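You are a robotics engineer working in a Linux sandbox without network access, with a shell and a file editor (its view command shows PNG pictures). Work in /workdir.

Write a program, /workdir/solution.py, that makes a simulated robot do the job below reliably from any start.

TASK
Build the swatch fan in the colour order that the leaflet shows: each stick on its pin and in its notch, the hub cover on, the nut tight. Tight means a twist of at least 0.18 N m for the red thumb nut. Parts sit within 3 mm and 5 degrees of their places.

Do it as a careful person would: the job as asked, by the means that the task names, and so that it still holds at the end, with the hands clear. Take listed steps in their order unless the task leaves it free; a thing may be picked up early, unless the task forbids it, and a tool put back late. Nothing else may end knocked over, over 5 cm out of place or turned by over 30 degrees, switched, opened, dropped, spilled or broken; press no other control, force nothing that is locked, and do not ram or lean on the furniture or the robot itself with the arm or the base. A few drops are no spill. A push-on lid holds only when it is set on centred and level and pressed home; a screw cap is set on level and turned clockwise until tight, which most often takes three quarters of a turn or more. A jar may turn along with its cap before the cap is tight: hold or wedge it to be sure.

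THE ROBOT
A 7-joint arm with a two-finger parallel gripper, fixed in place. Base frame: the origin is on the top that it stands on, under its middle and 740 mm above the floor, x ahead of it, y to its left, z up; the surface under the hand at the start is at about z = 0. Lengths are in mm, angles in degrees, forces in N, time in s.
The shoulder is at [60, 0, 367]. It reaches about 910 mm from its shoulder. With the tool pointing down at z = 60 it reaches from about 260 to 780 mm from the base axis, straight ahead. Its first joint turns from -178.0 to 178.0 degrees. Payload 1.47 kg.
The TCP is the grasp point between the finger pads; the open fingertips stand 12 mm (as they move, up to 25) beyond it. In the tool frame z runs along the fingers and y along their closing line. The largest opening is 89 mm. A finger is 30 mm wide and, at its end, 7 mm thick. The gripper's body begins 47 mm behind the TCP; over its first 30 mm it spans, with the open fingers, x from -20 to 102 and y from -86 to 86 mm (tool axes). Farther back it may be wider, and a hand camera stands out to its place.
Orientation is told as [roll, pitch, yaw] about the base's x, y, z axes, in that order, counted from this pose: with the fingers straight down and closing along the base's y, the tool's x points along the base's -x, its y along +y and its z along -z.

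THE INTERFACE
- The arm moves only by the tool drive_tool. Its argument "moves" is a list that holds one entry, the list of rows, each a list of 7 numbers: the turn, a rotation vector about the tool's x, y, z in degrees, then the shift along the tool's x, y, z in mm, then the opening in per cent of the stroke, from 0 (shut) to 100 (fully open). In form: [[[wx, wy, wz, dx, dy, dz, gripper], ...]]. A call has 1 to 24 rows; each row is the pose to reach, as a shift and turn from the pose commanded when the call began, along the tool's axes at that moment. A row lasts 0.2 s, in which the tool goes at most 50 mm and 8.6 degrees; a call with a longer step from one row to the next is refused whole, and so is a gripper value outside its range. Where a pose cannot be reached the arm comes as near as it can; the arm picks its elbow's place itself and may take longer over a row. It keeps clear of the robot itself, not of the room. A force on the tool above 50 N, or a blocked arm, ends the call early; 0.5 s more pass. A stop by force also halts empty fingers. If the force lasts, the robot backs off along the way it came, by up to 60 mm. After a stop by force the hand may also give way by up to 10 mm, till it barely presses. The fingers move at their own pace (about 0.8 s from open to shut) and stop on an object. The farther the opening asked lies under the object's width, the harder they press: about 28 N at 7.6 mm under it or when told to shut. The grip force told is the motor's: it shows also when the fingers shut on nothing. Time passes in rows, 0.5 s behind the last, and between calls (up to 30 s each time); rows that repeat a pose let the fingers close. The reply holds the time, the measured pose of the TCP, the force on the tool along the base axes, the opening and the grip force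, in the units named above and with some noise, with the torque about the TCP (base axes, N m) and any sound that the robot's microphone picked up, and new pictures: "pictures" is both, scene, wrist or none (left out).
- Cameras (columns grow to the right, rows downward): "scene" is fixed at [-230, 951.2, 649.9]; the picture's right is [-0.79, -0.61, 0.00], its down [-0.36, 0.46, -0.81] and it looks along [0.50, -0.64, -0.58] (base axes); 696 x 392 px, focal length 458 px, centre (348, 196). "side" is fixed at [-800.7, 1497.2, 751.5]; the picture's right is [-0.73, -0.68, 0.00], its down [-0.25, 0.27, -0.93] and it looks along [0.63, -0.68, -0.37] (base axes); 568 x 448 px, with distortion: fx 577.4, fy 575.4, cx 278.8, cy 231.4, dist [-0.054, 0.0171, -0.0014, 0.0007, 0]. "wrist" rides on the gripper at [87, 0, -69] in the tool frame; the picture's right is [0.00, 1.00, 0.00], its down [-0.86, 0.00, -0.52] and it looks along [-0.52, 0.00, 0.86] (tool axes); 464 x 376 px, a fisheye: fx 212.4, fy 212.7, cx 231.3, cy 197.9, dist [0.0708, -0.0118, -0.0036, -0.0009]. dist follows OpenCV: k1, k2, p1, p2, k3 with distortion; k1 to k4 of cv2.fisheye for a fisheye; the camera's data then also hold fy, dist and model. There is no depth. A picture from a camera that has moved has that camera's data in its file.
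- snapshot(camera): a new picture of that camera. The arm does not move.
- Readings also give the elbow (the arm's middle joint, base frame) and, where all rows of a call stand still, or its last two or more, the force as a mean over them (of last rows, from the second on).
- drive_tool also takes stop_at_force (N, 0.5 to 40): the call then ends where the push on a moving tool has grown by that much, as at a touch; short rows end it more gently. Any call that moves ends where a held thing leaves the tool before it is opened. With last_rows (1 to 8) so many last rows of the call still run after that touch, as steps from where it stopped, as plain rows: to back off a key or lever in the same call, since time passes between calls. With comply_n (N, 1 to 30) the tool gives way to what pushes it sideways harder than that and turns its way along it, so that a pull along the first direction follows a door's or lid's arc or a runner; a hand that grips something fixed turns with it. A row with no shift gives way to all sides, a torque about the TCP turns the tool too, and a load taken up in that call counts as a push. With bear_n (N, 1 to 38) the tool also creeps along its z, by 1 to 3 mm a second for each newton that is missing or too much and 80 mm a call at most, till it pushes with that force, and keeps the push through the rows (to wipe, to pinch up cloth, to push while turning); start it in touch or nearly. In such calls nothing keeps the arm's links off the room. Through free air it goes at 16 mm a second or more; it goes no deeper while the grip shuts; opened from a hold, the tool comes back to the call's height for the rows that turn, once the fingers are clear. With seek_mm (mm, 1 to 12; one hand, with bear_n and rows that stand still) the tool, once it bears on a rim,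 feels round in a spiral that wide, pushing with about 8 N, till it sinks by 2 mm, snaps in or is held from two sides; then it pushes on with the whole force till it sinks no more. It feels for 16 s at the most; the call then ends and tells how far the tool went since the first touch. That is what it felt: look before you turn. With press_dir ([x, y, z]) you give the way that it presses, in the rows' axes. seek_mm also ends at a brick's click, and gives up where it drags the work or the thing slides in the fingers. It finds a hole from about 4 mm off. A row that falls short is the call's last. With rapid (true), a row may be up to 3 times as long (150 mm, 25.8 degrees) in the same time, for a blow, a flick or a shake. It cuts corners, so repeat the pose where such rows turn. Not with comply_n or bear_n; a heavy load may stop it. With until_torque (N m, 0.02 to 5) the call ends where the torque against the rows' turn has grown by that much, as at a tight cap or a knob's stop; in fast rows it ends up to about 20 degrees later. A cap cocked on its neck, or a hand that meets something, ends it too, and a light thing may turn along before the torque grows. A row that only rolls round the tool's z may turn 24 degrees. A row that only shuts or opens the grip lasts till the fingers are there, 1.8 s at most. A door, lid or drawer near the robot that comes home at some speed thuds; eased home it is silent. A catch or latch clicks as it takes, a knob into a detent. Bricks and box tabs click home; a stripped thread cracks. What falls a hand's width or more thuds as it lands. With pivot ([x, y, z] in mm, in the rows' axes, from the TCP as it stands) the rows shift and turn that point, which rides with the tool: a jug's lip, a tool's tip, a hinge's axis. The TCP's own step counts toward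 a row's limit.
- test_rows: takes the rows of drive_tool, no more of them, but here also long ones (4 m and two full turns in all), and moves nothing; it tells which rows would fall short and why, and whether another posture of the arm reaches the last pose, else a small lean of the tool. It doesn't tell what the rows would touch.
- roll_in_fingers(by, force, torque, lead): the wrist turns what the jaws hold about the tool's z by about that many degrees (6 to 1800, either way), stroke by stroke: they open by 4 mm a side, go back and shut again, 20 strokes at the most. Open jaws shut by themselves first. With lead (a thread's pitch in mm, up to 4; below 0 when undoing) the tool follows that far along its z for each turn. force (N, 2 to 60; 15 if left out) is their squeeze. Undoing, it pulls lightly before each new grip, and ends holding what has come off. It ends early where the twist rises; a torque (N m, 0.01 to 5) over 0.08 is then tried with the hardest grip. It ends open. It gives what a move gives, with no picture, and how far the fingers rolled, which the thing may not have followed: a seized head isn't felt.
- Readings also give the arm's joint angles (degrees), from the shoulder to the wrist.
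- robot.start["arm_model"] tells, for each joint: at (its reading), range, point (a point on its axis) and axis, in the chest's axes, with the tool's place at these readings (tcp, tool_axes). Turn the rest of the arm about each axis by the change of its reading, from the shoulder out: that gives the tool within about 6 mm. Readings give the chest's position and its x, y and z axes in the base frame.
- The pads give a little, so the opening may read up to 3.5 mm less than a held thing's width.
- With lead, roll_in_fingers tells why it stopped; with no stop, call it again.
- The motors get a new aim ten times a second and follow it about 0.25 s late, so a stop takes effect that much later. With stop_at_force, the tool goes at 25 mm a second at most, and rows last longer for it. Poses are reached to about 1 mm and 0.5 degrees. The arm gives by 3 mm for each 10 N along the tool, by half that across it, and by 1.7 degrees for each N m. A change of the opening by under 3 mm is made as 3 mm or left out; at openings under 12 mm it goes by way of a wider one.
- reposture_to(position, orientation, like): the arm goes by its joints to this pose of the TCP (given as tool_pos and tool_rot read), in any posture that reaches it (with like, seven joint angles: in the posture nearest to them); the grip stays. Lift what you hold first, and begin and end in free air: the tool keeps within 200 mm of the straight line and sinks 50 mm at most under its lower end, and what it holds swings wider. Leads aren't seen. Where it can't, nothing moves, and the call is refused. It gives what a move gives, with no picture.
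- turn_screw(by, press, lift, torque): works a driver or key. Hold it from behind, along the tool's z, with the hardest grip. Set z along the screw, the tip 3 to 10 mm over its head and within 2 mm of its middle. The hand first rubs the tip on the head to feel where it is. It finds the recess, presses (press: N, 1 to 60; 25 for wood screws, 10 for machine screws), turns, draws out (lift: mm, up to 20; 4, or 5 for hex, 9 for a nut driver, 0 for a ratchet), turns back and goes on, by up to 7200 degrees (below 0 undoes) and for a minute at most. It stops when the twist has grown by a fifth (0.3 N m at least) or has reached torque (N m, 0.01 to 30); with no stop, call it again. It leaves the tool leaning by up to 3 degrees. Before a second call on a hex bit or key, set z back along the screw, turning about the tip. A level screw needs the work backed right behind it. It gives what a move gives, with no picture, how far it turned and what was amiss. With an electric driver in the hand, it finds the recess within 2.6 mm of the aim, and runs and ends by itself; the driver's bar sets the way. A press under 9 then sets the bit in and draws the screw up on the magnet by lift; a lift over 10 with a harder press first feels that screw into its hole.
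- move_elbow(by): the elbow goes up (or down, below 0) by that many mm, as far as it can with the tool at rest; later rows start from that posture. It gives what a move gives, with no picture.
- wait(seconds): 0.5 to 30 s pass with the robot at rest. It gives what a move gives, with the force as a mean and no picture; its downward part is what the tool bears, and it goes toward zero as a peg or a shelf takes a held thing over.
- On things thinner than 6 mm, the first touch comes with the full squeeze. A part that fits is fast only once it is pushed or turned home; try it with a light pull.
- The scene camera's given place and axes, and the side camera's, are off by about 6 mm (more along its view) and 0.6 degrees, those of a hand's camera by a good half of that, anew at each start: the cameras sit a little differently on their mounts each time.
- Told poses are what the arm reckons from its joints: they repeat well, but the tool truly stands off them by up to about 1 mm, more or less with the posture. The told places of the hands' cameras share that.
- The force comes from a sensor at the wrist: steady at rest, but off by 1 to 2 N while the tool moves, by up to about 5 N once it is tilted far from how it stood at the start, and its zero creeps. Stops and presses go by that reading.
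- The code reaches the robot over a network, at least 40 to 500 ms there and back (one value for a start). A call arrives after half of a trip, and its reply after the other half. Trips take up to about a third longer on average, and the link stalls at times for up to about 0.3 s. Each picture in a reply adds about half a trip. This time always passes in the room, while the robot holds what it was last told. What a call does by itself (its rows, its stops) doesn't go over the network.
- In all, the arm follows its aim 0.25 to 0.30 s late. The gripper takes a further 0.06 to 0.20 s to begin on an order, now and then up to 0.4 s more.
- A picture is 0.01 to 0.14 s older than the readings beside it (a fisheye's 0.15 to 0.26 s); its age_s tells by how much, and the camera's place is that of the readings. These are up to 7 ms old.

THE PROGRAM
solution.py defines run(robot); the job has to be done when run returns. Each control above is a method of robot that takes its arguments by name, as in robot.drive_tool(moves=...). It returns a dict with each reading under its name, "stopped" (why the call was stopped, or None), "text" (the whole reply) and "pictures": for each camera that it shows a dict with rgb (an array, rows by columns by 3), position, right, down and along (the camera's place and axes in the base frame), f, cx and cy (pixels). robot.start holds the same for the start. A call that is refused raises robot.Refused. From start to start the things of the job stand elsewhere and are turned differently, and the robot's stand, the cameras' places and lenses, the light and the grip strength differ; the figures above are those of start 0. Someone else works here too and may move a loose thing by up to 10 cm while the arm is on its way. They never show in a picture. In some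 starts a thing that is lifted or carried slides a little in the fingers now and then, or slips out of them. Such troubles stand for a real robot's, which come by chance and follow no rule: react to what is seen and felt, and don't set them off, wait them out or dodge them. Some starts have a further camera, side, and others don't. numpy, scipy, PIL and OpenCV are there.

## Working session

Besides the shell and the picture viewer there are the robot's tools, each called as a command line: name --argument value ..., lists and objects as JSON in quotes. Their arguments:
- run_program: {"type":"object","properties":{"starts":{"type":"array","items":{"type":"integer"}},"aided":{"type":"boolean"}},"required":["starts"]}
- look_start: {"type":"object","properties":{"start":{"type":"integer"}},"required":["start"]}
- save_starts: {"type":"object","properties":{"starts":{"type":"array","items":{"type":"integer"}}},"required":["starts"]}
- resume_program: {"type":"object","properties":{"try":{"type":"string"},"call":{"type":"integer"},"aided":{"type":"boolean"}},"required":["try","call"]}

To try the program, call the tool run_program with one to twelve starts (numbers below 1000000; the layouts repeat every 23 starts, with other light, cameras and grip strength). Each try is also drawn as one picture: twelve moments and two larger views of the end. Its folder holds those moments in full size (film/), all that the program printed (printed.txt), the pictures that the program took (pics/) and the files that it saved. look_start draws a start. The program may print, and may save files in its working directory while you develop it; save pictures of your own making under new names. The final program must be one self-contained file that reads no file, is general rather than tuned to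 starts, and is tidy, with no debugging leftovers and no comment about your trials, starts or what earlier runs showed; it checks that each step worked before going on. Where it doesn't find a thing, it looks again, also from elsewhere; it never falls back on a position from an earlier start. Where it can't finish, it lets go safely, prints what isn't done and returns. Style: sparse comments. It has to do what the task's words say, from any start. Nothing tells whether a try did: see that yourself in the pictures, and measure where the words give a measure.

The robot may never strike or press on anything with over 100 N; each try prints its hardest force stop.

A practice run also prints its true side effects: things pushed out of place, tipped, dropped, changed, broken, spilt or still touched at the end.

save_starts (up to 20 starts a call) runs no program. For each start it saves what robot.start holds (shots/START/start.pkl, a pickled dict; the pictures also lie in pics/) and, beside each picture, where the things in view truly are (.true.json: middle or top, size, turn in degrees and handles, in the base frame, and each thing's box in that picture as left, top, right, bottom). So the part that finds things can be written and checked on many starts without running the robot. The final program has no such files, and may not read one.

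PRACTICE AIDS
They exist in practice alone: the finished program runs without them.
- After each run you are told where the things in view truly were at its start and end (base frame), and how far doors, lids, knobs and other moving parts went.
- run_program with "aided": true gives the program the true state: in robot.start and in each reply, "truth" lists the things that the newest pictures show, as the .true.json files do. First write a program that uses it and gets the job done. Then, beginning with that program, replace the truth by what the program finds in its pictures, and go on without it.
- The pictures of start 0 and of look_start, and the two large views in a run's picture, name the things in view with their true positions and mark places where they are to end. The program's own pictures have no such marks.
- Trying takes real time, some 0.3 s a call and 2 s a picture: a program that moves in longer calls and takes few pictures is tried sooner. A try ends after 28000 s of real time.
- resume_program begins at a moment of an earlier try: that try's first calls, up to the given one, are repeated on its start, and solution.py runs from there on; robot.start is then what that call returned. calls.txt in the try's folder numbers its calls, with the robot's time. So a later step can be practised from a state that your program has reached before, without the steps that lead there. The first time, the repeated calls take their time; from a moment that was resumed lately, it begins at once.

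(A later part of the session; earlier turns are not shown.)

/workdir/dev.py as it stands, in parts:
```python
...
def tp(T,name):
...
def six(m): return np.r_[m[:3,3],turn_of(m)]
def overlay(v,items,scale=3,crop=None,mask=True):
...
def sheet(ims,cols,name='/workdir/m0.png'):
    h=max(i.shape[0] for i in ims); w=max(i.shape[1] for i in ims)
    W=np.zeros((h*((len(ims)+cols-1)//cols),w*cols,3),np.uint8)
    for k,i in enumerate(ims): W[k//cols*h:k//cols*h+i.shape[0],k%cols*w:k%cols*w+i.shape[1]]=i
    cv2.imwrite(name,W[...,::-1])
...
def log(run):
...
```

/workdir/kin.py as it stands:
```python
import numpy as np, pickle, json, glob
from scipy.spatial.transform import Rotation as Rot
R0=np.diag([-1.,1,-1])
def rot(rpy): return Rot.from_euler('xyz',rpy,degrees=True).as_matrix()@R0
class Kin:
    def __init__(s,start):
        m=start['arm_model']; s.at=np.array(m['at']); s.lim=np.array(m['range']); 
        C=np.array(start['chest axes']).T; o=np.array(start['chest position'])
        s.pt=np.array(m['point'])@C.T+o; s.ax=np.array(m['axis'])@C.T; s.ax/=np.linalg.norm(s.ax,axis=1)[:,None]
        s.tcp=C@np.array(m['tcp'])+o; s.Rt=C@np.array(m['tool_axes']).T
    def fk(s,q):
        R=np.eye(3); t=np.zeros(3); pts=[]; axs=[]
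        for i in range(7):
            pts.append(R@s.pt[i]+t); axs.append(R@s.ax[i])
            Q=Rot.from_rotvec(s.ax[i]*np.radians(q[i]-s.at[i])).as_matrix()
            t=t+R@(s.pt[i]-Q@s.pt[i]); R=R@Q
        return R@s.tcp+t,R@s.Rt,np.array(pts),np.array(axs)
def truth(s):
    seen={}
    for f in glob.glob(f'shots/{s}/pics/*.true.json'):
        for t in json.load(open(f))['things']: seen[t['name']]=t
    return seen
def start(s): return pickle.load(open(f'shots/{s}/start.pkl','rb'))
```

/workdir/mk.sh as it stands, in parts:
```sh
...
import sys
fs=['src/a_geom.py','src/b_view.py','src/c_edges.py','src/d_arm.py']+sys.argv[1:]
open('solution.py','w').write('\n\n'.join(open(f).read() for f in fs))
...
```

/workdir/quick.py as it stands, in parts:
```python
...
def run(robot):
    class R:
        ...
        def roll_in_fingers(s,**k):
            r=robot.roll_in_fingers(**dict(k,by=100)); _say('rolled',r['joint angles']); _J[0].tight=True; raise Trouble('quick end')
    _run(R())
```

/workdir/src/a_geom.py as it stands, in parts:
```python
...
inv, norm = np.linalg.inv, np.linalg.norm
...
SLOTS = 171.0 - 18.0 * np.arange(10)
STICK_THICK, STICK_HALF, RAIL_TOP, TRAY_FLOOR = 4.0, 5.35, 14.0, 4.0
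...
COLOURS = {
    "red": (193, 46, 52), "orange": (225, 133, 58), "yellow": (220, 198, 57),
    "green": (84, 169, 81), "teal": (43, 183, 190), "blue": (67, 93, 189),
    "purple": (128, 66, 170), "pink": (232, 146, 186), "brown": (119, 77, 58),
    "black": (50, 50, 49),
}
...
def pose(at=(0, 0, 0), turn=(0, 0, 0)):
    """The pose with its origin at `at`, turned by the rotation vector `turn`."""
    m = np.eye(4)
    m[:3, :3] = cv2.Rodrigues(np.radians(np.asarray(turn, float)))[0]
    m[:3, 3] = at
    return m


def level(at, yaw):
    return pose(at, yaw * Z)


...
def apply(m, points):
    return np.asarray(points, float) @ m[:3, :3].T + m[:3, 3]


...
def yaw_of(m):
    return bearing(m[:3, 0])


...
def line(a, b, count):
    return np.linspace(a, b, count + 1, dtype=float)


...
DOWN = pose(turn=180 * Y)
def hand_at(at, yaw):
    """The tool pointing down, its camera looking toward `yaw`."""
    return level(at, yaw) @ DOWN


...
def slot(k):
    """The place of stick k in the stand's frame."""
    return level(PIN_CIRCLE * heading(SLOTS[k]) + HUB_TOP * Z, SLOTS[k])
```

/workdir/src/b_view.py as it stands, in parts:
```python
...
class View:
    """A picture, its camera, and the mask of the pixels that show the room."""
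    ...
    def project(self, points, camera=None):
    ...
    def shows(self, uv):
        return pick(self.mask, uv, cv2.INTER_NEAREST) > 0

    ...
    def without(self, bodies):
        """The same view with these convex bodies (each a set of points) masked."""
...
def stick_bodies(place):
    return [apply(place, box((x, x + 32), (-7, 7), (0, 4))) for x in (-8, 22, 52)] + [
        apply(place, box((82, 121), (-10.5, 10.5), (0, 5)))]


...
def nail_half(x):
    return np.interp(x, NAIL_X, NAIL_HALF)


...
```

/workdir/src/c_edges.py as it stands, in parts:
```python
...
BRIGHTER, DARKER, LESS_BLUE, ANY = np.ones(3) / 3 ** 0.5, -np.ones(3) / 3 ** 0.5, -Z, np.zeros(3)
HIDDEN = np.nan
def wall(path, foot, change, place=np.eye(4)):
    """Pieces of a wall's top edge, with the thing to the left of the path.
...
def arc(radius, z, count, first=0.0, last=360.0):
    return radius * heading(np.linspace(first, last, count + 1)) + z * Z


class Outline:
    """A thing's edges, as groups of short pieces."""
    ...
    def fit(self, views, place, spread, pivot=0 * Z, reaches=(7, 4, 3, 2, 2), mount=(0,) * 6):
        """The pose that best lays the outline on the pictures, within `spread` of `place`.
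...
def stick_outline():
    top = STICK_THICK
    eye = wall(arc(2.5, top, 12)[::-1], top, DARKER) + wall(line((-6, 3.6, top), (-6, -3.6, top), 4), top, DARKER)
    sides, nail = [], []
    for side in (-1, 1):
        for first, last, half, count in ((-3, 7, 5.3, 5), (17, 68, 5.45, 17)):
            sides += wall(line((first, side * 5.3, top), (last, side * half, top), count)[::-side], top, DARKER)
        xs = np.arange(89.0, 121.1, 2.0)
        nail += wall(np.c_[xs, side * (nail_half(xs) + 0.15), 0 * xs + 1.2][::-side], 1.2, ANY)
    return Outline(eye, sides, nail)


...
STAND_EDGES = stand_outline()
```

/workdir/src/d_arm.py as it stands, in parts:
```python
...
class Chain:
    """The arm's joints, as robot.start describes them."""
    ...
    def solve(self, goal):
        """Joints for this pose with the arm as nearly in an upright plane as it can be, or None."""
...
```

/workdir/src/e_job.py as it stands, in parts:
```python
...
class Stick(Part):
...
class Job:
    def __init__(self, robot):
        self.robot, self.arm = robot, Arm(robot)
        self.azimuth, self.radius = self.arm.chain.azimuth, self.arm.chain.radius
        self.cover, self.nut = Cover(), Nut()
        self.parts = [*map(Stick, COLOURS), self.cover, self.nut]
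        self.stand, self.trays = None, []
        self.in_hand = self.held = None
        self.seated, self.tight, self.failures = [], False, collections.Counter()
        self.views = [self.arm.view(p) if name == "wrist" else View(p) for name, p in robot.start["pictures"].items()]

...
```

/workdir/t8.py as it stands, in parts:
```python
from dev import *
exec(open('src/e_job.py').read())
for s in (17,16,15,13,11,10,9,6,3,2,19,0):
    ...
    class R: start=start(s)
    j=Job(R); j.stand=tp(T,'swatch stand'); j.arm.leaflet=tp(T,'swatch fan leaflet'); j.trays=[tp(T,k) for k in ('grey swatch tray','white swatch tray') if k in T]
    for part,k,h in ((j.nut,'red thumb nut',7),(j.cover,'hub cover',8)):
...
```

```bash
cd /workdir && awk '$1>318 && $1<425' runs/021_start5/trace.txt | grep -E 'pick|lower|grip|sits |SHORT|spot ' | cut -c1-170; cat > t1.py <<'E'
exec(open('dev.py').read())
exec(open('src/e_job.py').read())
ims=[]
for run in ('1','3','4','5','7','10','13'):
    L=log('021_start'+run); k=0
    lows=[(int(l.split()[2][1:]),float(l.split()[4])) for l in open(f'runs/021_start{run}/trace.txt') if ' lower ' in l]
    for i,low in lows:
        v=L[i]; nxt=L[i+1]
        if v.width>15: continue
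        S=nxt.stand; H=v.tool@nxt.held if nxt.held is not None else v.tool@v.held
        ts=[t for n,t in v.truth.items() if 'stick' in n and t['centre'][2]>30]
        if not ts: continue
        t=ts[0]; T=tp(v.truth,'swatch stand'); k=list(COLOURS).index(t['name'].split()[0])
        hs=v.tool@v.held
        print(run,t['name'][:6],'low %4.1f'%low,'lean',six(DOWN@v.held)[3:5].round(0),'tilt',t.get('tilt'),'z',t['centre'][2],'held z %.1f'%(apply(hs,(57,0,3))[2]),'stand z %.1f'%S[2,3],'w',v.width, 'J',np.round(v.reply['joint angles']))
E
python t1.py
```

```text
 319.5 c150 p45 spot blue stick [271.6, 733.5, 15.6, 0.1, 1.2, -1.9]
 322.6 c152 p46 fit pick 0.98 [-0.2, 0.5, -1.7, 0.3, -1.1, -0.2]
 327.6 c154 p46 grip 0 -> 11.5 G=28.0 F=[-0.6, 0.0, 0.1]
 330.4 c156 p46 pick blue stick held [-42.7, 0.1, -16.3, -13.7, 4.3, -0.2]
 343.2 c162 p48 lower 5.0 F=[0.1, -0.5, 0.3]
 354.8 c170 p50 lower 5.4 F=[0.0, -0.7, 0.6]
 366.3 c178 p52 lower 6.0 F=[0.0, -0.1, 0.3]
 367.9 c179 p52 grip 17.0 -> 16.8 G=0.1 F=[-0.2, -0.2, 0.1]
 370.7 c181 p53 fit sits 1.00 [1.5, -0.5, 5.5, 0.3, 3.4, 0.3]
 370.7 c181 p53 sits blue stick False
 373.6 c183 p54 fit sits 1.00 [1.9, 0.0, 4.2, 0.1, 2.9, 0.1]
 373.6 c183 p54 sits blue stick False
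 377.4 c185 p55 fit sits 0.97 [2.2, 0.2, 3.1, 0.9, 2.3, -0.0]
 377.4 c185 p55 sits blue stick False
 384.1 c187 p56 fit sits 0.97 [2.0, -0.7, 3.2, -0.8, 2.4, 0.5]
 384.1 c187 p56 sits blue stick False
 389.5 c190 p57 fit sits 1.00 [-0.1, 0.4, 0.1, 0.1, 0.1, 0.1]
 389.5 c190 p57 sits red stick True
 389.5 c190 p57 fit sits 1.00 [-0.0, 0.3, 0.2, 0.1, 0.0, 0.0]
 389.5 c190 p57 sits orange stick True
 389.5 c190 p57 fit sits 1.00 [-0.1, 0.3, -0.1, 0.1, 0.2, 0.4]
 389.5 c190 p57 sits yellow stick True
 389.5 c190 p57 fit sits 1.00 [-0.1, 0.5, 0.2, 0.1, 0.1, 0.1]
 389.5 c190 p57 sits green stick True
 389.5 c190 p57 fit sits 1.00 [-0.0, -0.0, 0.3, 0.0, -0.0, -0.0]
 389.5 c190 p57 sits teal stick True
 395.8 c192 p58 spot blue stick [257.6, 417.8, 23.2, -1.7, 1.0, 107.1]
 398.8 c194 p59 fit pick 0.98 [0.2, 0.0, 2.2, -0.1, 1.2, -0.0]
 403.6 c196 p59 grip 0 -> 10.8 G=27.6 F=[-0.2, 0.1, 0.2]
 406.4 c198 p59 pick blue stick held [-43.4, -0.3, -17.4, -0.5, 2.9, 0.4]
 415.8 c204 p61 lower 0.4 F=[-0.2, -0.2, 0.5]
 417.4 c205 p61 grip 17.0 -> 16.5 G=0.0 F=[0.7, 1.8, 0.7]
 420.2 c207 p62 fit sits 1.00 [0.3, -0.2, 0.5, -0.2, 0.1, -0.1]
 420.2 c207 p62 sits blue stick True
1 red sw low  0.3 lean [-0.  0.] tilt 1 z 36.0 held z 35.6 stand z -0.2 w 10.9 J [  59.   29.   -1.  132.    1.   19. -118.]
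1 orange low  0.0 lean [-1.  0.] tilt 1 z 37.0 held z 36.8 stand z -0.4 w 10.9 J [  57.   26.    0.  138.    0.   15. -100.]
1 yellow low  0.7 lean [-1. -0.] tilt 1 z 36.0 held z 36.3 stand z -0.5 w 10.9 J [ 58.  23.  -0. 144.   2.  12. -83.]
1 green  low  0.3 lean [-0. -0.] tilt 1 z 39.0 held z 38.5 stand z -0.3 w 10.9 J [ 58.  21.   0. 148.  -1.  11. -62.]
1 teal s low  0.3 lean [-0. -2.] tilt 0 z 37.0 held z 37.8 stand z -0.4 w 10.9 J [ 55.  19.   4. 153.   0.   6. -44.]
1 blue s low  0.0 lean [-3.  1.] tilt 1 z 37.0 held z 37.4 stand z -0.4 w 11.2 J [ 69.  18.  -5. 155. -16.   8.  -6.]
1 purple low  0.0 lean [ 1. -3.] tilt 1 z 37.0 held z 37.3 stand z -0.6 w 10.9 J [ 66.  18.   3. 158.  -1.   2.   3.]
1 pink s low  2.5 lean [-1. -1.] tilt 1 z 36.0 held z 36.3 stand z -0.6 w 10.9 J [ 74.  18.  -1. 154.  -5.   7.  29.]
1 brown  low  0.7 lean [-1. -0.] tilt 1 z 37.0 held z 36.6 stand z -0.3 w 10.9 J [ 76.  19.   1. 151.  -5.  10.  50.]
1 black  low  0.7 lean [-1.  0.] tilt 1 z 36.0 held z 36.4 stand z -0.6 w 10.9 J [ 78.  22.   1. 146.  -3.  14.  68.]
3 red sw low -0.6 lean [-2.  1.] tilt 1 z 37.0 held z 36.1 stand z -0.7 w 10.8 J [ -39.   28.   -1.  136.    0.   15. -101.]
3 orange low -0.1 lean [-1. -1.] tilt 1 z 37.0 held z 36.0 stand z -0.5 w 10.8 J [-41.  25.   0. 140.   2.  14. -85.]
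3 yellow low  2.6 lean [-1. -0.] tilt 1 z 37.0 held z 36.8 stand z -0.6 w 10.8 J [-39.  22.  -0. 145.   1.  12. -65.]
3 green  low  0.0 lean [-1. -1.] tilt 1 z 38.0 held z 38.2 stand z -0.5 w 10.8 J [-36.  20.  -1. 150.   0.   9. -44.]
3 teal s low -0.3 lean [-0. -0.] tilt 0 z 38.0 held z 37.4 stand z -0.3 w 10.8 J [-34.  19.  -0. 152.  -2.   8. -21.]
3 blue s low  0.7 lean [-9.  4.] tilt 0 z 37.0 held z 37.3 stand z -0.2 w 11.2 J [-22.  20.  -5. 148. -22.  18.  24.]
3 purple low  2.8 lean [-0. -0.] tilt 0 z 38.0 held z 37.3 stand z -0.7 w 10.8 J [-24.  19.  -1. 152.  -0.   9.  23.]
3 pink s low  2.2 lean [-1. -1.] tilt 0 z 38.0 held z 37.1 stand z -0.6 w 10.8 J [-20.  20.  -1. 149.  -2.  11.  46.]
3 brown  low -0.3 lean [-1. -1.] tilt 1 z 37.0 held z 36.6 stand z -0.7 w 10.8 J [-16.  22.  -2. 144.  -0.  14.  65.]
3 black  low  0.2 lean [ 0. -1.] tilt 0 z 37.0 held z 36.6 stand z -0.9 w 10.8 J [-18.  25.  -0. 140.  -2.  15.  86.]
4 red sw low  0.6 lean [-4.  1.] tilt 0 z 37.0 held z 36.8 stand z -1.0 w 11.2 J [ 67.  22.   3. 144.  -2.  18.  79.]
4 orange low  0.6 lean [-0.  0.] tilt 0 z 37.0 held z 36.8 stand z -0.9 w 10.8 J [ 69.  24.   1. 142.  -0.  14.  96.]
4 yellow low  0.2 lean [-0. -0.] tilt 0 z 37.0 held z 36.9 stand z -0.9 w 10.8 J [ 68.  27.   1. 136.  -2.  17. 114.]
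4 green  low  0.5 lean [0. 2.] tilt 0 z 37.0 held z 37.4 stand z -0.7 w 10.8 J [ 64.  28.   3. 133.   1.  17. 127.]
4 teal s low -0.1 lean [-1. -0.] tilt 0 z 37.0 held z 36.7 stand z -0.7 w 10.8 J [ 65.  31.   0. 127.   0.  22. 144.]
4 blue s low  5.0 lean [-13.   5.] tilt 1 z 36.0 held z 37.2 stand z -0.3 w 11.6 J [ 56.  33.   3. 123.  28.  28. 131.]
4 blue s low  6.4 lean [-13.   6.] tilt 2 z 35.0 held z 36.9 stand z -0.3 w 11.6 J [ 56.  33.   2. 123.  29.  26. 130.]
4 blue s low  5.9 lean [-13.   6.] tilt 2 z 35.0 held z 36.5 stand z -0.2 w 11.6 J [ 57.  33.   2. 123.  30.  26. 130.]
4 purple low  0.9 lean [-1.  0.] tilt 2 z 35.0 held z 37.8 stand z -0.9 w 10.8 J [ 71.  34. -11. 123.  16.  24. 164.]
4 pink s low  0.3 lean [-0. -0.] tilt 0 z 37.0 held z 37.0 stand z -0.4 w 10.8 J [  45.   33.    9.  124.  -12.   24. -161.]
4 brown  low  0.1 lean [ 0. -0.] tilt 0 z 36.0 held z 35.8 stand z -0.6 w 10.8 J [  52.   32.    1.  126.   -1.   23. -155.]
4 black  low  1.1 lean [-1. -1.] tilt 2 z 36.0 held z 35.6 stand z -0.6 w 10.8 J [  48.   31.    2.  128.    1.   21. -142.]
5 red sw low  3.7 lean [-7.  2.] tilt 1 z 37.0 held z 37.4 stand z -0.7 w 11.2 J [ 70.  22.   1. 143.  -8.  22.  61.]
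5 red sw low  3.3 lean [-7.  2.] tilt 0 z 36.0 held z 36.6 stand z -0.9 w 11.2 J [ 68.  23.   2. 142.  -7.  22.  60.]
5 red sw low  0.5 lean [-7.  2.] tilt 0 z 36.0 held z 36.1 stand z -0.8 w 11.2 J [ 67.  23.   2. 142.  -8.  22.  60.]
5 orange low -0.3 lean [-0. -1.] tilt 1 z 37.0 held z 36.6 stand z -0.5 w 10.8 J [ 72.  23.  -0. 144.  -3.  13.  76.]
5 yellow low  3.1 lean [ 0. -0.] tilt 0 z 37.0 held z 36.8 stand z -0.7 w 10.8 J [ 72.  26.   1. 138.  -2.  16.  93.]
5 yellow low  0.5 lean [-0. -0.] tilt 0 z 37.0 held z 36.6 stand z -0.4 w 10.8 J [ 72.  26.   0. 138.  -1.  16.  92.]
5 green  low -0.3 lean [ 0. -0.] tilt 0 z 38.0 held z 37.7 stand z -0.3 w 10.8 J [ 72.  29.  -0. 132.   0.  19. 109.]
5 teal s low -0.2 lean [ 0. -0.] tilt 0 z 38.0 held z 37.6 stand z -0.6 w 10.8 J [ 70.  31.   0. 127.  -0.  22. 125.]
5 blue s low  5.0 lean [-13.   4.] tilt 0 z 37.0 held z 37.4 stand z -0.3 w 11.5 J [ 62.  37.   2. 116.  20.  35. 120.]
5 blue s low  5.4 lean [-13.   5.] tilt 1 z 35.0 held z 37.0 stand z -0.3 w 11.5 J [ 62.  37.   2. 116.  21.  34. 120.]
5 blue s low  6.0 lean [-12.   5.] tilt 1 z 36.0 held z 37.4 stand z -0.3 w 11.5 J [ 62.  36.   2. 117.  21.  34. 120.]
5 blue s low  0.4 lean [-1.  3.] tilt 0 z 38.0 held z 37.8 stand z -0.5 w 10.8 J [ 67.  33.   0. 124.   6.  21. 135.]
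5 purple low  0.1 lean [ 0. -0.] tilt 0 z 37.0 held z 37.4 stand z -0.6 w 10.8 J [ 65.  35.  -0. 119.   0.  25. 157.]
5 pink s low  0.6 lean [ 1. -0.] tilt 1 z 37.0 held z 37.1 stand z -0.8 w 10.8 J [ 74.  37. -11. 117.  12.  27. 164.]
5 brown  low  0.1 lean [ 0. -0.] tilt 0 z 37.0 held z 36.5 stand z -0.5 w 10.8 J [  47.   37.   12.  116.  -16.   28. -163.]
5 black  low  0.0 lean [-2. -0.] tilt 2 z 37.0 held z 36.3 stand z -0.5 w 10.8 J [  52.   36.    3.  119.    0.   26. -160.]
7 red sw low  1.2 lean [-4.  2.] tilt 1 z 37.0 held z 37.4 stand z -0.6 w 11.3 J [  15.   35.   -1.  122.    2.   19. -126.]
7 orange low  0.8 lean [ 2. -2.] tilt 1 z 38.0 held z 38.0 stand z -0.4 w 10.9 J [  14.   34.   -2.  121.    5.   27. -112.]
7 yellow low -0.4 lean [-1. -0.] tilt 1 z 38.0 held z 37.7 stand z -0.5 w 10.9 J [ 13.  30.  -1. 130.   2.  20. -91.]
7 green  low  1.9 lean [ 0. -1.] tilt 1 z 38.0 held z 37.2 stand z -0.2 w 10.9 J [ 11.  27.   2. 135.  -1.  18. -71.]
7 teal s low  1.0 lean [  4. -12.] tilt 1 z 36.0 held z 37.6 stand z -0.4 w 11.3 J [  3.  25.  10. 140.  35.  14. -88.]
7 blue s low  0.5 lean [-10.   5.] tilt 1 z 37.0 held z 38.0 stand z -0.4 w 11.7 J [ 28.  23.  -9. 142. -31.  17.   3.]
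7 purple low  3.1 lean [ 3. -7.] tilt 1 z 37.0 held z 37.4 stand z -0.5 w 11.3 J [ 13.  22.   9. 150.  17.   2. -25.]
7 purple low  0.8 lean [ 3. -7.] tilt 1 z 37.0 held z 37.2 stand z -0.6 w 11.3 J [ 13.  22.   8. 150.  12.   2. -21.]
7 pink s low  0.2 lean [ 1. -1.] tilt 0 z 37.0 held z 36.8 stand z -0.7 w 10.9 J [ 25.  22.   1. 146.   2.  11.  12.]
7 brown  low  0.5 lean [ 0. -0.] tilt 0 z 37.0 held z 36.9 stand z -0.8 w 10.9 J [ 29.  23.  -0. 143.  -1.  13.  36.]
7 black  low  0.3 lean [ 0. -0.] tilt 0 z 36.0 held z 36.0 stand z -1.1 w 10.9 J [ 32.  26.  -0. 139.   0.  15.  56.]
10 red sw low -0.2 lean [ 0. -0.] tilt 0 z 36.0 held z 36.7 stand z -0.4 w 10.8 J [  52.   32.    1.  125.   -2.   23. -137.]
10 orange low  0.7 lean [-0. -1.] tilt 1 z 36.0 held z 37.1 stand z -0.1 w 10.8 J [  49.   30.    2.  130.   -1.   21. -122.]
10 yellow low  0.2 lean [-0. -1.] tilt 1 z 37.0 held z 37.5 stand z -0.2 w 10.8 J [  50.   27.    0.  136.    2.   17. -108.]
10 green  low  2.1 lean [0. 0.] tilt 0 z 37.0 held z 37.3 stand z 0.0 w 10.8 J [ 49.  24.   1. 141.  -2.  15. -87.]
10 teal s low  0.4 lean [-0. -0.] tilt 0 z 37.0 held z 38.0 stand z 0.1 w 10.8 J [ 50.  22.   0. 147.  -1.  12. -69.]
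10 blue s low  0.8 lean [-3.  1.] tilt 1 z 37.0 held z 37.6 stand z -0.1 w 10.8 J [ 56.  19.  -4. 152. -13.   7. -37.]
10 purple low  0.2 lean [ 0. -3.] tilt 0 z 38.0 held z 38.1 stand z -0.3 w 10.8 J [ 52.  18.   4. 156.   1.   4. -29.]
10 pink s low  0.5 lean [-1. -1.] tilt 1 z 37.0 held z 37.8 stand z 0.0 w 10.8 J [ 62.  17.  -1. 156.  -2.   6.  -3.]
10 brown  low  0.4 lean [-0. -0.] tilt 0 z 37.0 held z 37.5 stand z -0.3 w 10.8 J [ 66.  18.  -1. 155.  -1.   8.  18.]
10 black  low  0.6 lean [ 0. -0.] tilt 1 z 36.0 held z 36.2 stand z -0.2 w 10.8 J [ 68.  19.   0. 153.  -2.   8.  41.]
13 red sw low  1.1 lean [-1. -1.] tilt 1 z 37.0 held z 36.8 stand z -0.6 w 10.7 J [-28.  16.  -3. 159.  -2.   6.  75.]
13 orange low  0.9 lean [-0. -1.] tilt 1 z 37.0 held z 37.3 stand z -0.4 w 10.7 J [-30.  18.   0. 154.  -4.   9.  95.]
13 yellow low  0.5 lean [-1. -0.] tilt 1 z 37.0 held z 37.1 stand z -0.5 w 10.7 J [-32.  21.   1. 148.  -0.  12. 108.]
13 green  low  0.0 lean [-1.  0.] tilt 1 z 37.0 held z 37.4 stand z -0.3 w 10.7 J [-33.  23.   0. 144.   2.  14. 122.]
13 teal s low  0.3 lean [-1. -0.] tilt 1 z 38.0 held z 38.3 stand z -0.5 w 10.7 J [-36.  25.   0. 140.   3.  16. 136.]
13 blue s low  0.6 lean [-0. -0.] tilt 1 z 37.0 held z 36.5 stand z -0.5 w 10.7 J [-39.  27.   0. 137.   2.  17. 152.]
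13 purple low  0.5 lean [-0. -0.] tilt 0 z 37.0 held z 37.2 stand z -0.4 w 10.7 J [-34.  27.  -7. 135.  11.  18. 161.]
13 pink s low  0.5 lean [ 1. -0.] tilt 1 z 37.0 held z 36.8 stand z -0.2 w 10.7 J [ -59.   28.   11.  134.  -18.   19. -162.]
13 brown  low  1.9 lean [-0. -0.] tilt 0 z 36.0 held z 36.5 stand z -0.2 w 10.7 J [ -50.   27.    1.  136.    0.   17. -162.]
13 black  low  1.2 lean [-0. -1.] tilt 1 z 36.0 held z 36.3 stand z -0.4 w 10.7 J [ -52.   26.   -0.  138.    4.   17. -150.]
```

```bash
cd /workdir && cat > t2.py <<'E'
exec(open('dev.py').read())
exec(open('src/e_job.py').read())
out=[]
for run in ['021_start'+r for r in ('1','3','4','5','7','10','11','13')]+['020_start0','020_start2']:
    L=log(run)
    lows=[(int(l.split()[2][1:]),float(l.split()[4])) for l in open(f'runs/{run}/trace.txt') if ' lower ' in l]
    for i,low in lows:
        v=L[i]
        if v.width>15 or v.tag!='size_up': continue
        ts=[t for n,t in v.truth.items() if 'stick' in n and t['centre'][2]>30]
        if not ts: continue
        t=ts[0]; v.k=list(COLOURS).index(t['name'].split()[0]); v.t=t; v.low=low; v.run=run
        v.reply={k:x for k,x in v.reply.items() if k!='pictures'}
        out.append(v)
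import types
pickle.dump([{k:(x if k not in('light','tones') else None) for k,x in dict(v.__dict__,rgb=v.rgb.astype(np.uint8)).items()} for v in out],open('held.pkl','wb'))
E
python t2.py; cat > t3.py <<'E'
exec(open('dev.py').read())
exec(open('src/e_job.py').read())
def load():
    for d in pickle.load(open('held.pkl','rb')):
        v=View.__new__(View); v.__dict__.update(d); v.rgb=v.rgb.astype(np.float32); v.light=255*(v.rgb/255)**2.2; yield v
sticks=[Stick(c) for c in COLOURS]
def measure(v):
    s=sticks[v.k]
    f=s.edges.fit([v],v.tool@v.held,s.play,s.hold); now=f.place; near=v.stand
    for _ in range(2):
        w=v.without(s.bodies(now)+[b for k in range(v.k) for b in stick_bodies(near@slot(k))])
        near=STAND_EDGES.fit([w],level((*near[:2,3],0),yaw_of(near)),(3,3,1.5,.2,.2,2)).place
    return now,near
if __name__=='__main__':
  R=[]
  for v in load():
    now,near=measure(v); T=tp(v.truth,'swatch stand'); F=level(0*Z,yaw_of(now))[:3,:3]
    es=(apply(now,(57,0,3))-v.t['centre'])@F; et=(apply(near,(0,34.5,0))-apply(T,(0,34.5,0)))@F
    pin=apply(near,slot(v.k)[:3,3]); 
    R.append(np.r_[v.low,six(DOWN@inv(v.tool)@now)[3:5],es,et,six(inv(level(0*Z,yaw_of(now)))@now)[3:5],six(inv(level(0*Z,yaw_of(now)))@near@level(0*Z,SLOTS[v.k]))[3:5]])
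    if v.low>1.8 or abs(R[-1][1])>5: print(v.run[4:],v.k,R[-1])
  R=np.array(R); print(R.mean(0),R.std(0),sep='\n'); print(R[R[:,0]>1.8].mean(0))
E
python t3.py
```

```text
start1 7 [ 2.5  -0.62 -0.48  2.1  -0.54  0.43  1.6  -0.78 -0.53  0.18  0.12 -0.14 -0.31]
start3 2 [ 2.6  -0.71 -0.18 -0.19  0.44  0.03  0.6  -0.13 -0.58 -0.21  0.12  0.05 -0.17]
start3 5 [ 0.7  -8.72  4.39 -0.28  0.28  0.42  0.94  0.47 -0.25 -0.15 -0.05 -0.05  0.01]
start3 6 [ 2.8  -0.37 -0.14  1.15  0.02 -0.67  0.99  0.55 -0.61  0.03 -0.04 -0.09 -0.14]
start3 7 [ 2.2  -0.76 -0.38  0.25  0.4  -0.67  0.77  0.76 -0.56  0.04 -0.18 -0.06 -0.14]
start4 5 [  5.   -13.03   4.82  -1.23  -0.3    1.52   0.81   0.17  -0.33   0.22  -0.07   0.04   0.04]
start4 5 [  6.4  -12.79   5.01  -1.56  -0.32   1.68   0.87   0.03  -0.32  -0.06  -0.59   0.01   0.03]
start4 5 [  5.9  -12.84   4.95  -1.11  -0.16   1.2    0.69   0.15  -0.24  -0.2   -0.63   0.02   0.03]
start5 0 [ 3.7  -6.73  2.21  0.57 -0.11  0.32  0.88 -0.27 -0.64 -0.14  0.59  0.02 -0.31]
start5 0 [ 3.3  -6.62  2.39 -0.19 -0.01  0.42  0.74 -0.04 -0.94 -0.03 -0.03  0.03 -0.33]
start5 0 [ 0.5  -6.4   2.29  0.23 -0.06  0.05  0.86 -0.23 -0.82 -0.11 -0.03  0.03 -0.32]
start5 2 [ 3.1  -0.09 -0.17 -0.08  0.64 -0.02  0.38  0.31 -0.73 -0.39  0.03  0.12 -0.15]
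start5 5 [  5.   -12.75   4.73  -1.61  -0.04   0.86  -0.36   0.19  -0.31   0.29   0.28  -0.04  -0.07]
start5 5 [  5.4  -12.56   5.01  -1.22  -0.33   2.04  -0.19   0.29  -0.26  -0.03  -0.13  -0.08  -0.05]
start5 5 [  6.   -12.32   4.96  -1.17   0.27   1.25  -0.22   0.2   -0.32   0.1   -0.08  -0.05  -0.04]
start7 3 [ 1.9   0.15 -0.74  1.05  1.57 -0.55  0.86  0.53 -0.2  -0.25 -0.34  0.21 -0.15]
start7 5 [  0.5  -10.47   4.44  -0.81   0.78   0.5    0.03   0.43  -0.36   0.16  -0.86  -0.03  -0.07]
start7 6 [ 3.1   2.76 -6.85 -1.39  0.84  0.58 -0.24  0.28 -0.46 -0.2   0.17 -0.03 -0.13]
start10 3 [ 2.1   0.02 -0.42  0.08 -0.33 -0.19 -0.15 -0.38  0.13 -0.18 -0.52  0.02 -0.19]
start13 8 [ 1.9  -0.47 -1.47 -0.62  1.66  1.23 -0.75  1.46 -0.22  0.02 -1.47 -0.12 -0.02]
start0 6 [ 2.8   1.31 -4.93 -0.7   0.37 -0.05 -0.01  0.63 -0.54  0.01 -0.03 -0.18 -0.18]
start0 8 [ 1.9   1.25 -3.14 -0.48  0.47 -0.5  -0.39  0.77 -0.68  0.35 -0.24 -0.17 -0.3 ]
start0 9 [ 2.8  -0.59 -0.76 -0.66  0.7   0.4  -0.29  0.39 -0.55  0.01  0.34 -0.13 -0.33]
start2 4 [ 0.5   5.54  2.12 -0.32 -0.35  0.98  0.58 -0.01 -0.2  -0.46  0.01  0.03 -0.08]
[ 0.95 -1.33 -0.03 -0.06  0.14  0.16  0.32  0.21 -0.44 -0.    0.02 -0.03 -0.17]
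[1.47 3.52 2.46 0.75 0.66 0.59 0.71 0.72 0.24 0.21 0.49 0.11 0.1 ]
[ 3.52 -4.39  0.72 -0.35  0.26  0.47  0.33  0.26 -0.44 -0.02 -0.14 -0.03 -0.15]
```

```bash
cd /workdir && cat > t4.py <<'E'
exec(open('t3.py').read().split("if __name__")[0])
V=list(load()); pre=[]
for v in V:
    now,near=measure(v); T=tp(v.truth,'swatch stand'); F=level(0*Z,yaw_of(now))[:3,:3]
    pre.append((F,(apply(near,(0,34.5,0))-apply(T,(0,34.5,0)))@F,six(DOWN@inv(v.tool)@now)[3],now))
pickle.dump(pre,open('pre.pkl','wb'))
def outline(foot=4,half=(5.3,5.45),end=-6,hole=2.5,grow=.15):
    top = STICK_THICK
    eye = wall(arc(hole, top, 12)[::-1], top, DARKER) + wall(line((end, 3.6, top), (end, -3.6, top), 4), top, DARKER)
    sides, nail = [], []
    for side in (-1, 1):
        for first, last, h, count in ((-3, 7, half[0], 5), (17, 68, half[1], 17)):
            sides += wall(line((first, side * half[0], top), (last, side * h, top), count)[::-side], foot, DARKER)
        xs = np.arange(89.0, 121.1, 2.0)
        nail += wall(np.c_[xs, side * (nail_half(xs) + grow), 0 * xs + 1.2][::-side], 1.2, ANY)
    return Outline(eye, sides, nail)
def test(name,o,play=Stick.play):
    R=[]
    for v,(F,et,lean,_) in zip(V,pre):
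        f=o.fit([v],v.tool@v.held,play,Stick.hold); now=f.place
        R.append(np.r_[lean,(apply(now,(57,0,3))-v.t['centre'])@F-et,f.share])
    R=np.array(R); b=abs(R[:,0])>9; a=abs(R[:,0])<5
    print('%-14s'%name,R[a].mean(0)[1:],R[a].std(0)[1:4],'leaned',R[b].mean(0)[1:],R[b].std(0)[1:4])
if __name__=='__main__':
    test('now',outline()); test('hidden',outline(HIDDEN)); test('foot',outline(0)); test('mid',outline(2))
    test('hidden wide',outline(HIDDEN,(5.4,5.55)));test('hidden grow',outline(HIDDEN,grow=.35))
    ims=[overlay(v,[(outline(),p[3])],4,(apply(p[3],(50,0,0)),110,250)) for v,p in zip(V,pre) if abs(p[2])>9 ][::2]+[overlay(V[0],[(outline(),pre[0][3])],4,(apply(pre[0][3],(50,0,0)),110,250))]
    sheet(ims,5)
E
python t4.py
```

```text
now            [-0.27 -0.06  0.5   0.99] [0.51 0.5  0.46] leaned [-1.48 -0.23  1.6   0.99] [0.57 0.31 0.46]
hidden         [-0.27 -0.06  0.51  0.99] [0.51 0.5  0.46] leaned [-0.91 -0.05  0.99  1.  ] [0.62 0.25 0.36]
foot           [-0.26 -0.06  0.48  0.99] [0.5  0.5  0.44] leaned [-0.35  0.07  0.37  1.  ] [0.51 0.24 0.32]
mid            [-0.26 -0.06  0.49  0.99] [0.5  0.5  0.45] leaned [-0.88 -0.06  0.95  1.  ] [0.49 0.27 0.37]
hidden wide    [ 0.18 -0.06 -0.12  0.99] [0.54 0.49 0.51] leaned [-0.67 -0.03  0.73  1.  ] [0.62 0.25 0.37]
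hidden grow    [-0.28 -0.05  0.43  0.99] [0.51 0.5  0.46] leaned [-0.91 -0.03  0.92  1.  ] [0.62 0.26 0.36]
```

View /workdir/m0.png

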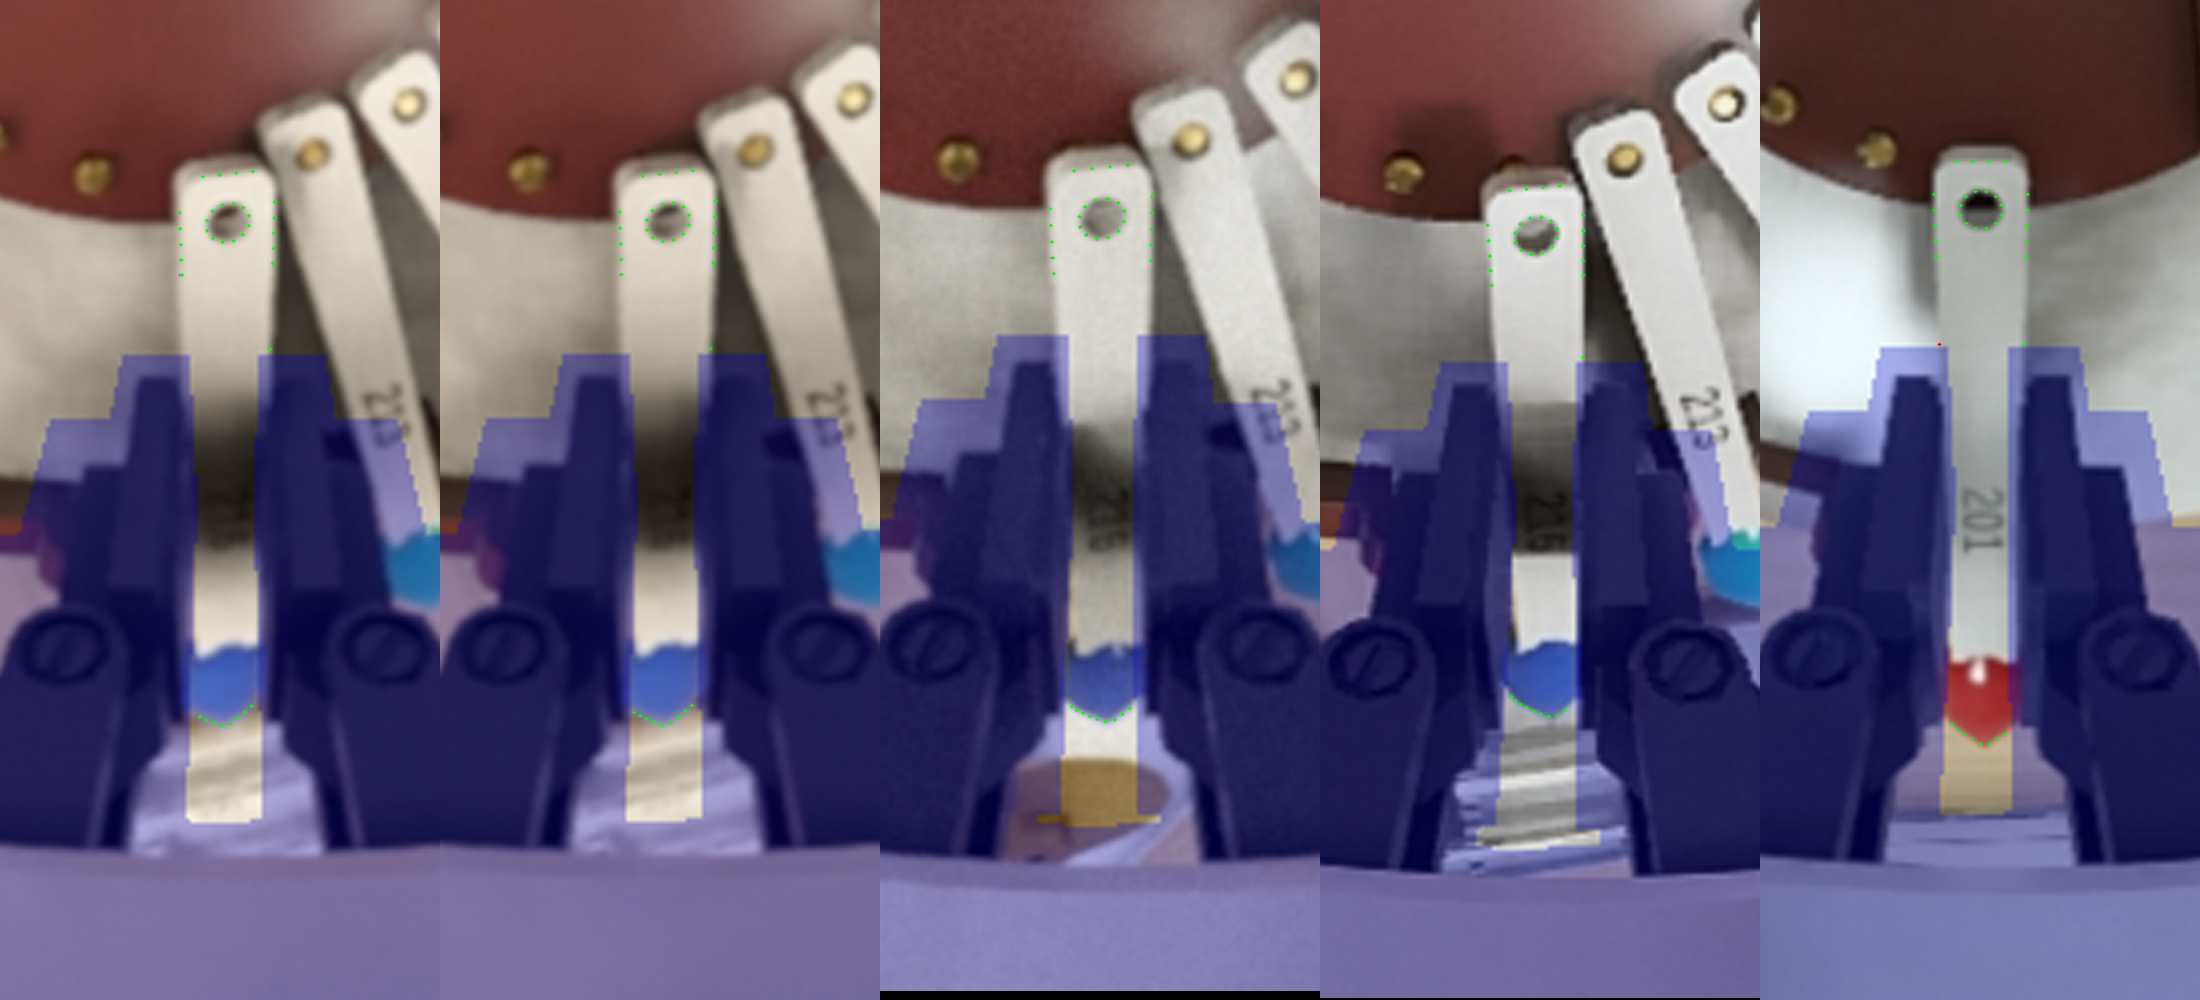

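```bash
cd /workdir && cat > t5.py <<'E'
src=open('t4.py').read()
exec(open('t3.py').read().split("if __name__")[0])
exec(src[src.index('def outline'):src.index('def test')])
O={'top':outline(),'foot':outline(0,(5.37,5.52))}
R={(k,g):[] for k in O for g in ('rack','seat')}
for run in ['021_start'+r for r in ('1','4','5','7','13')]+['020_start0']:
    for v in log(run)[13::2]:
        if v.held is not None: continue
        for n,t in v.truth.items():
            if 'stick' not in n or t['centre'][2]>26: continue
            m=level(t['centre'],t['yaw'])@pose((-57,0,-3))
            if norm(apply(m,(50,0,0))-v.pose[:3,3])>230 or not v.shows(v.project(apply(m,[(0,0,4),(100,0,4)]))).all(): continue
            if m[2,3]>20 and any('cover' in n and t['centre'][2]>30 for n,t in v.truth.items()): continue
            side=abs(apply(inv(m),v.pose[:3,3])[1])
            for k,o in O.items():
                f=o.fit([v],m,Stick.spread,Stick.hold); d=inv(m)@f.place
                R[k,'rack' if m[2,3]<20 else 'seat'].append(np.r_[side,f.share,apply(d,Stick.hold)-Stick.hold,d[2,3]])
for k,r in R.items():
    r=np.array(r)
    for lo,hi in ((0,8),(8,45),(45,200)):
        a=r[(r[:,0]>=lo)&(r[:,0]<hi)]; print(k,lo,len(a),a.mean(0)[1:],a.std(0)[1:],np.percentile(a[:,1],5).round(2))
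E
python t5.py
```

```text
('top', 'rack') 0 52 [ 0.98 -0.61  0.39 -0.22 -0.33] [0.03 0.94 0.5  0.54 0.72] 0.93
('top', 'rack') 8 33 [ 0.99 -0.41  0.2   0.48  1.  ] [0.02 1.07 0.34 0.34 0.63] 0.96
('top', 'rack') 45 50 [ 0.98 -0.39  0.28 -0.16 -0.25] [0.03 1.12 0.55 0.49 0.73] 0.94
('top', 'seat') 0 102 [ 0.98 -0.29  0.04  0.27  0.29] [0.03 0.72 0.82 0.46 0.58] 0.92
('top', 'seat') 8 22 [ 0.99 -0.49 -0.33  1.09  1.89] [0.02 0.54 0.75 0.49 0.97] 0.96
('top', 'seat') 45 32 [ 0.99 -0.58 -0.    0.68  1.1 ] [0.02 0.92 0.56 0.61 0.86] 0.94
('foot', 'rack') 0 52 [ 0.98 -0.48  0.39 -0.98 -1.52] [0.03 0.98 0.5  0.56 0.76] 0.93
('foot', 'rack') 8 33 [ 0.98 -0.8   0.24 -2.84 -4.61] [0.03 1.29 0.86 0.85 1.52] 0.92
('foot', 'rack') 45 50 [ 0.84 -0.67  0.29 -0.8  -1.26] [0.15 1.23 2.01 2.35 2.73] 0.56
('foot', 'seat') 0 102 [ 0.98  0.17  0.05 -0.67 -1.01] [0.03 0.74 0.82 0.47 0.58] 0.92
('foot', 'seat') 8 22 [ 0.99 -0.05 -0.2  -1.99 -2.78] [0.01 1.03 1.06 0.8  1.18] 0.96
('foot', 'seat') 45 32 [ 0.91 -0.06  0.41 -2.88 -4.28] [0.08 1.1  1.68 1.53 2.11] 0.83
```

```bash
cd /workdir && sed -i "s/^O=.*/O={'hidden':outline(HIDDEN,(5.35,5.5))}/" t5.py && python t5.py && cat > t6.py <<'E'
src=open('t4.py').read()
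exec(open('t3.py').read().split("if __name__")[0])
exec(src[src.index('def outline'):src.index("if __name__")])
V=list(load()); pre=pickle.load(open('pre.pkl','rb'))
for v,(F,et,lean,now) in zip(V,pre):
    m=now.copy(); m[:3,3]+=v.t['centre']+F@et-apply(now,(57,0,3)); v.held=inv(v.tool)@m
test('now',outline()); test('hidden',outline(HIDDEN,(5.35,5.5)))
E
python t6.py
```

```text
('hidden', 'rack') 0 52 [ 0.98 -0.52  0.39 -0.76 -1.18] [0.03 0.96 0.5  0.55 0.74] 0.93
('hidden', 'rack') 8 33 [ 1.   -0.51  0.26 -0.52 -0.67] [0.01 1.09 0.29 0.28 0.36] 0.98
('hidden', 'rack') 45 50 [ 0.97 -0.38  0.22 -0.34 -0.68] [0.06 1.11 0.61 0.46 0.57] 0.82
('hidden', 'seat') 0 102 [ 0.98 -0.01  0.04 -0.31 -0.51] [0.03 0.74 0.82 0.51 0.64] 0.93
('hidden', 'seat') 8 22 [ 0.99 -0.33 -0.28 -0.13  0.05] [0.02 0.66 0.82 0.46 0.67] 0.95
('hidden', 'seat') 45 32 [ 0.99 -0.46  0.11 -0.19 -0.23] [0.04 0.93 0.66 0.66 0.75] 0.93Traceback (most recent call last):
  File "/workdir/t6.py", line 7, in <module>
    test('now',outline()); test('hidden',outline(HIDDEN,(5.35,5.5)))
    ^^^^
NameError: name 'test' is not defined
```

```bash
cd /workdir && sed -i "s/src.index(\"if __name__\")\]/src.rindex(\"if __name__\")]/" t6.py && python t6.py
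```

```text
now            [-0.21 -0.05  0.41  0.99] [0.48 0.48 0.4 ] leaned [-1.13 -0.14  1.23  0.99] [0.49 0.26 0.3 ]
hidden         [ 0.02 -0.05  0.09  0.99] [0.48 0.47 0.4 ] leaned [-0.38  0.07  0.41  1.  ] [0.54 0.2  0.24]
```

```bash
cd /workdir && python - <<'E'
p='src/c_edges.py'; s=open(p).read()
s=s.replace('''        for first, last, half, count in ((-3, 7, 5.3, 5), (17, 68, 5.45, 17)):
            sides += wall(line((first, side * 5.3, top), (last, side * half, top), count)[::-side], top, DARKER)
''','''        for first, last, half, count in ((-3, 7, STICK_HALF, 5), (17, 68, 5.5, 17)):
            path = line((first, side * STICK_HALF, top), (last, side * half, top), count)
            sides += wall(path[::-side], HIDDEN, DARKER)
''')
open(p,'w').write(s)
E
cat kin.py | head -40; cat > t7.py <<'E'
exec(open('dev.py').read())
for s in (0,11,2,7):
    st=start(s); c=Chain(st); print(st['arm_model']['range'],c.foot,c.points[1])
st=start(11); c=Chain(st)
for lim in (25,35,50):
    c.low[2],c.high[2]=-lim,lim
    for z in (35,60,92,108,138,170,240):
        g=hand_at((57,-311,z),-90); j=c.solve(g); print(lim,z,None if j is None else j.round(0))
E
python t7.py
```

```text
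import numpy as np, pickle, json, glob
from scipy.spatial.transform import Rotation as Rot
R0=np.diag([-1.,1,-1])
def rot(rpy): return Rot.from_euler('xyz',rpy,degrees=True).as_matrix()@R0
class Kin:
    def __init__(s,start):
        m=start['arm_model']; s.at=np.array(m['at']); s.lim=np.array(m['range']); 
        C=np.array(start['chest axes']).T; o=np.array(start['chest position'])
        s.pt=np.array(m['point'])@C.T+o; s.ax=np.array(m['axis'])@C.T; s.ax/=np.linalg.norm(s.ax,axis=1)[:,None]
        s.tcp=C@np.array(m['tcp'])+o; s.Rt=C@np.array(m['tool_axes']).T
    def fk(s,q):
        R=np.eye(3); t=np.zeros(3); pts=[]; axs=[]
        for i in range(7):
            pts.append(R@s.pt[i]+t); axs.append(R@s.ax[i])
            Q=Rot.from_rotvec(s.ax[i]*np.radians(q[i]-s.at[i])).as_matrix()
            t=t+R@(s.pt[i]-Q@s.pt[i]); R=R@Q
        return R@s.tcp+t,R@s.Rt,np.array(pts),np.array(axs)
def truth(s):
    seen={}
    for f in glob.glob(f'shots/{s}/pics/*.true.json'):
        for t in json.load(open(f))['things']: seen[t['name']]=t
    return seen
def start(s): return pickle.load(open(f'shots/{s}/start.pkl','rb'))
[[-175.0, 175.0], [-116.0, 118.0], [-175.0, 175.0], [-3.0, 181.0], [-175.0, 175.0], [-95.0, 178.0], [-175.0, 175.0]] [59.7  -0.08  0.  ] [ 59.7   -0.08 366.9 ]
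[[-175.0, 175.0], [-116.0, 118.0], [-175.0, 175.0], [-3.0, 181.0], [-175.0, 175.0], [-95.0, 178.0], [-175.0, 175.0]] [60.  -0.2  0. ] [ 60.   -0.2 366.9]
[[-175.0, 175.0], [-116.0, 118.0], [-175.0, 175.0], [-3.0, 181.0], [-175.0, 175.0], [-95.0, 178.0], [-175.0, 175.0]] [60.2  0.   0. ] [ 60.2   0.  366.9]
[[-175.0, 175.0], [-116.0, 118.0], [-175.0, 175.0], [-3.0, 181.0], [-175.0, 175.0], [-95.0, 178.0], [-175.0, 175.0]] [60.    0.09  0.  ] [ 60.     0.09 367.  ]
25 35 [-87.  21.  -1. 158.  11.   1. 171.]
25 60 [-82.  14.  -5. 160.  12.   6. 171.]
25 92 None
25 108 None
25 138 None
25 170 None
25 240 [-109.  -26.   19.  156.   11.   49.  171.]
35 35 [-87.  21.  -1. 158.  11.   1. 171.]
35 60 [-82.  14.  -5. 160.  12.   6. 171.]
35 92 [-60.   6. -27. 161.  12.  14. 171.]
35 108 None
35 138 None
35 170 [-115.  -14.   27.  160.   12.   33.  171.]
35 240 [-109.  -26.   19.  156.   11.   49.  171.]
50 35 [-87.  21.  -1. 158.  11.   1. 171.]
50 60 [-82.  14.  -5. 160.  12.   6. 171.]
50 92 [-60.   6. -27. 161.  12.  14. 171.]
50 108 None
50 138 [-129.   -8.   41.  161.   12.   25.  171.]
50 170 [-115.  -14.   27.  160.   12.   33.  171.]
50 240 [-109.  -26.   19.  156.   11.   49.  171.]
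```

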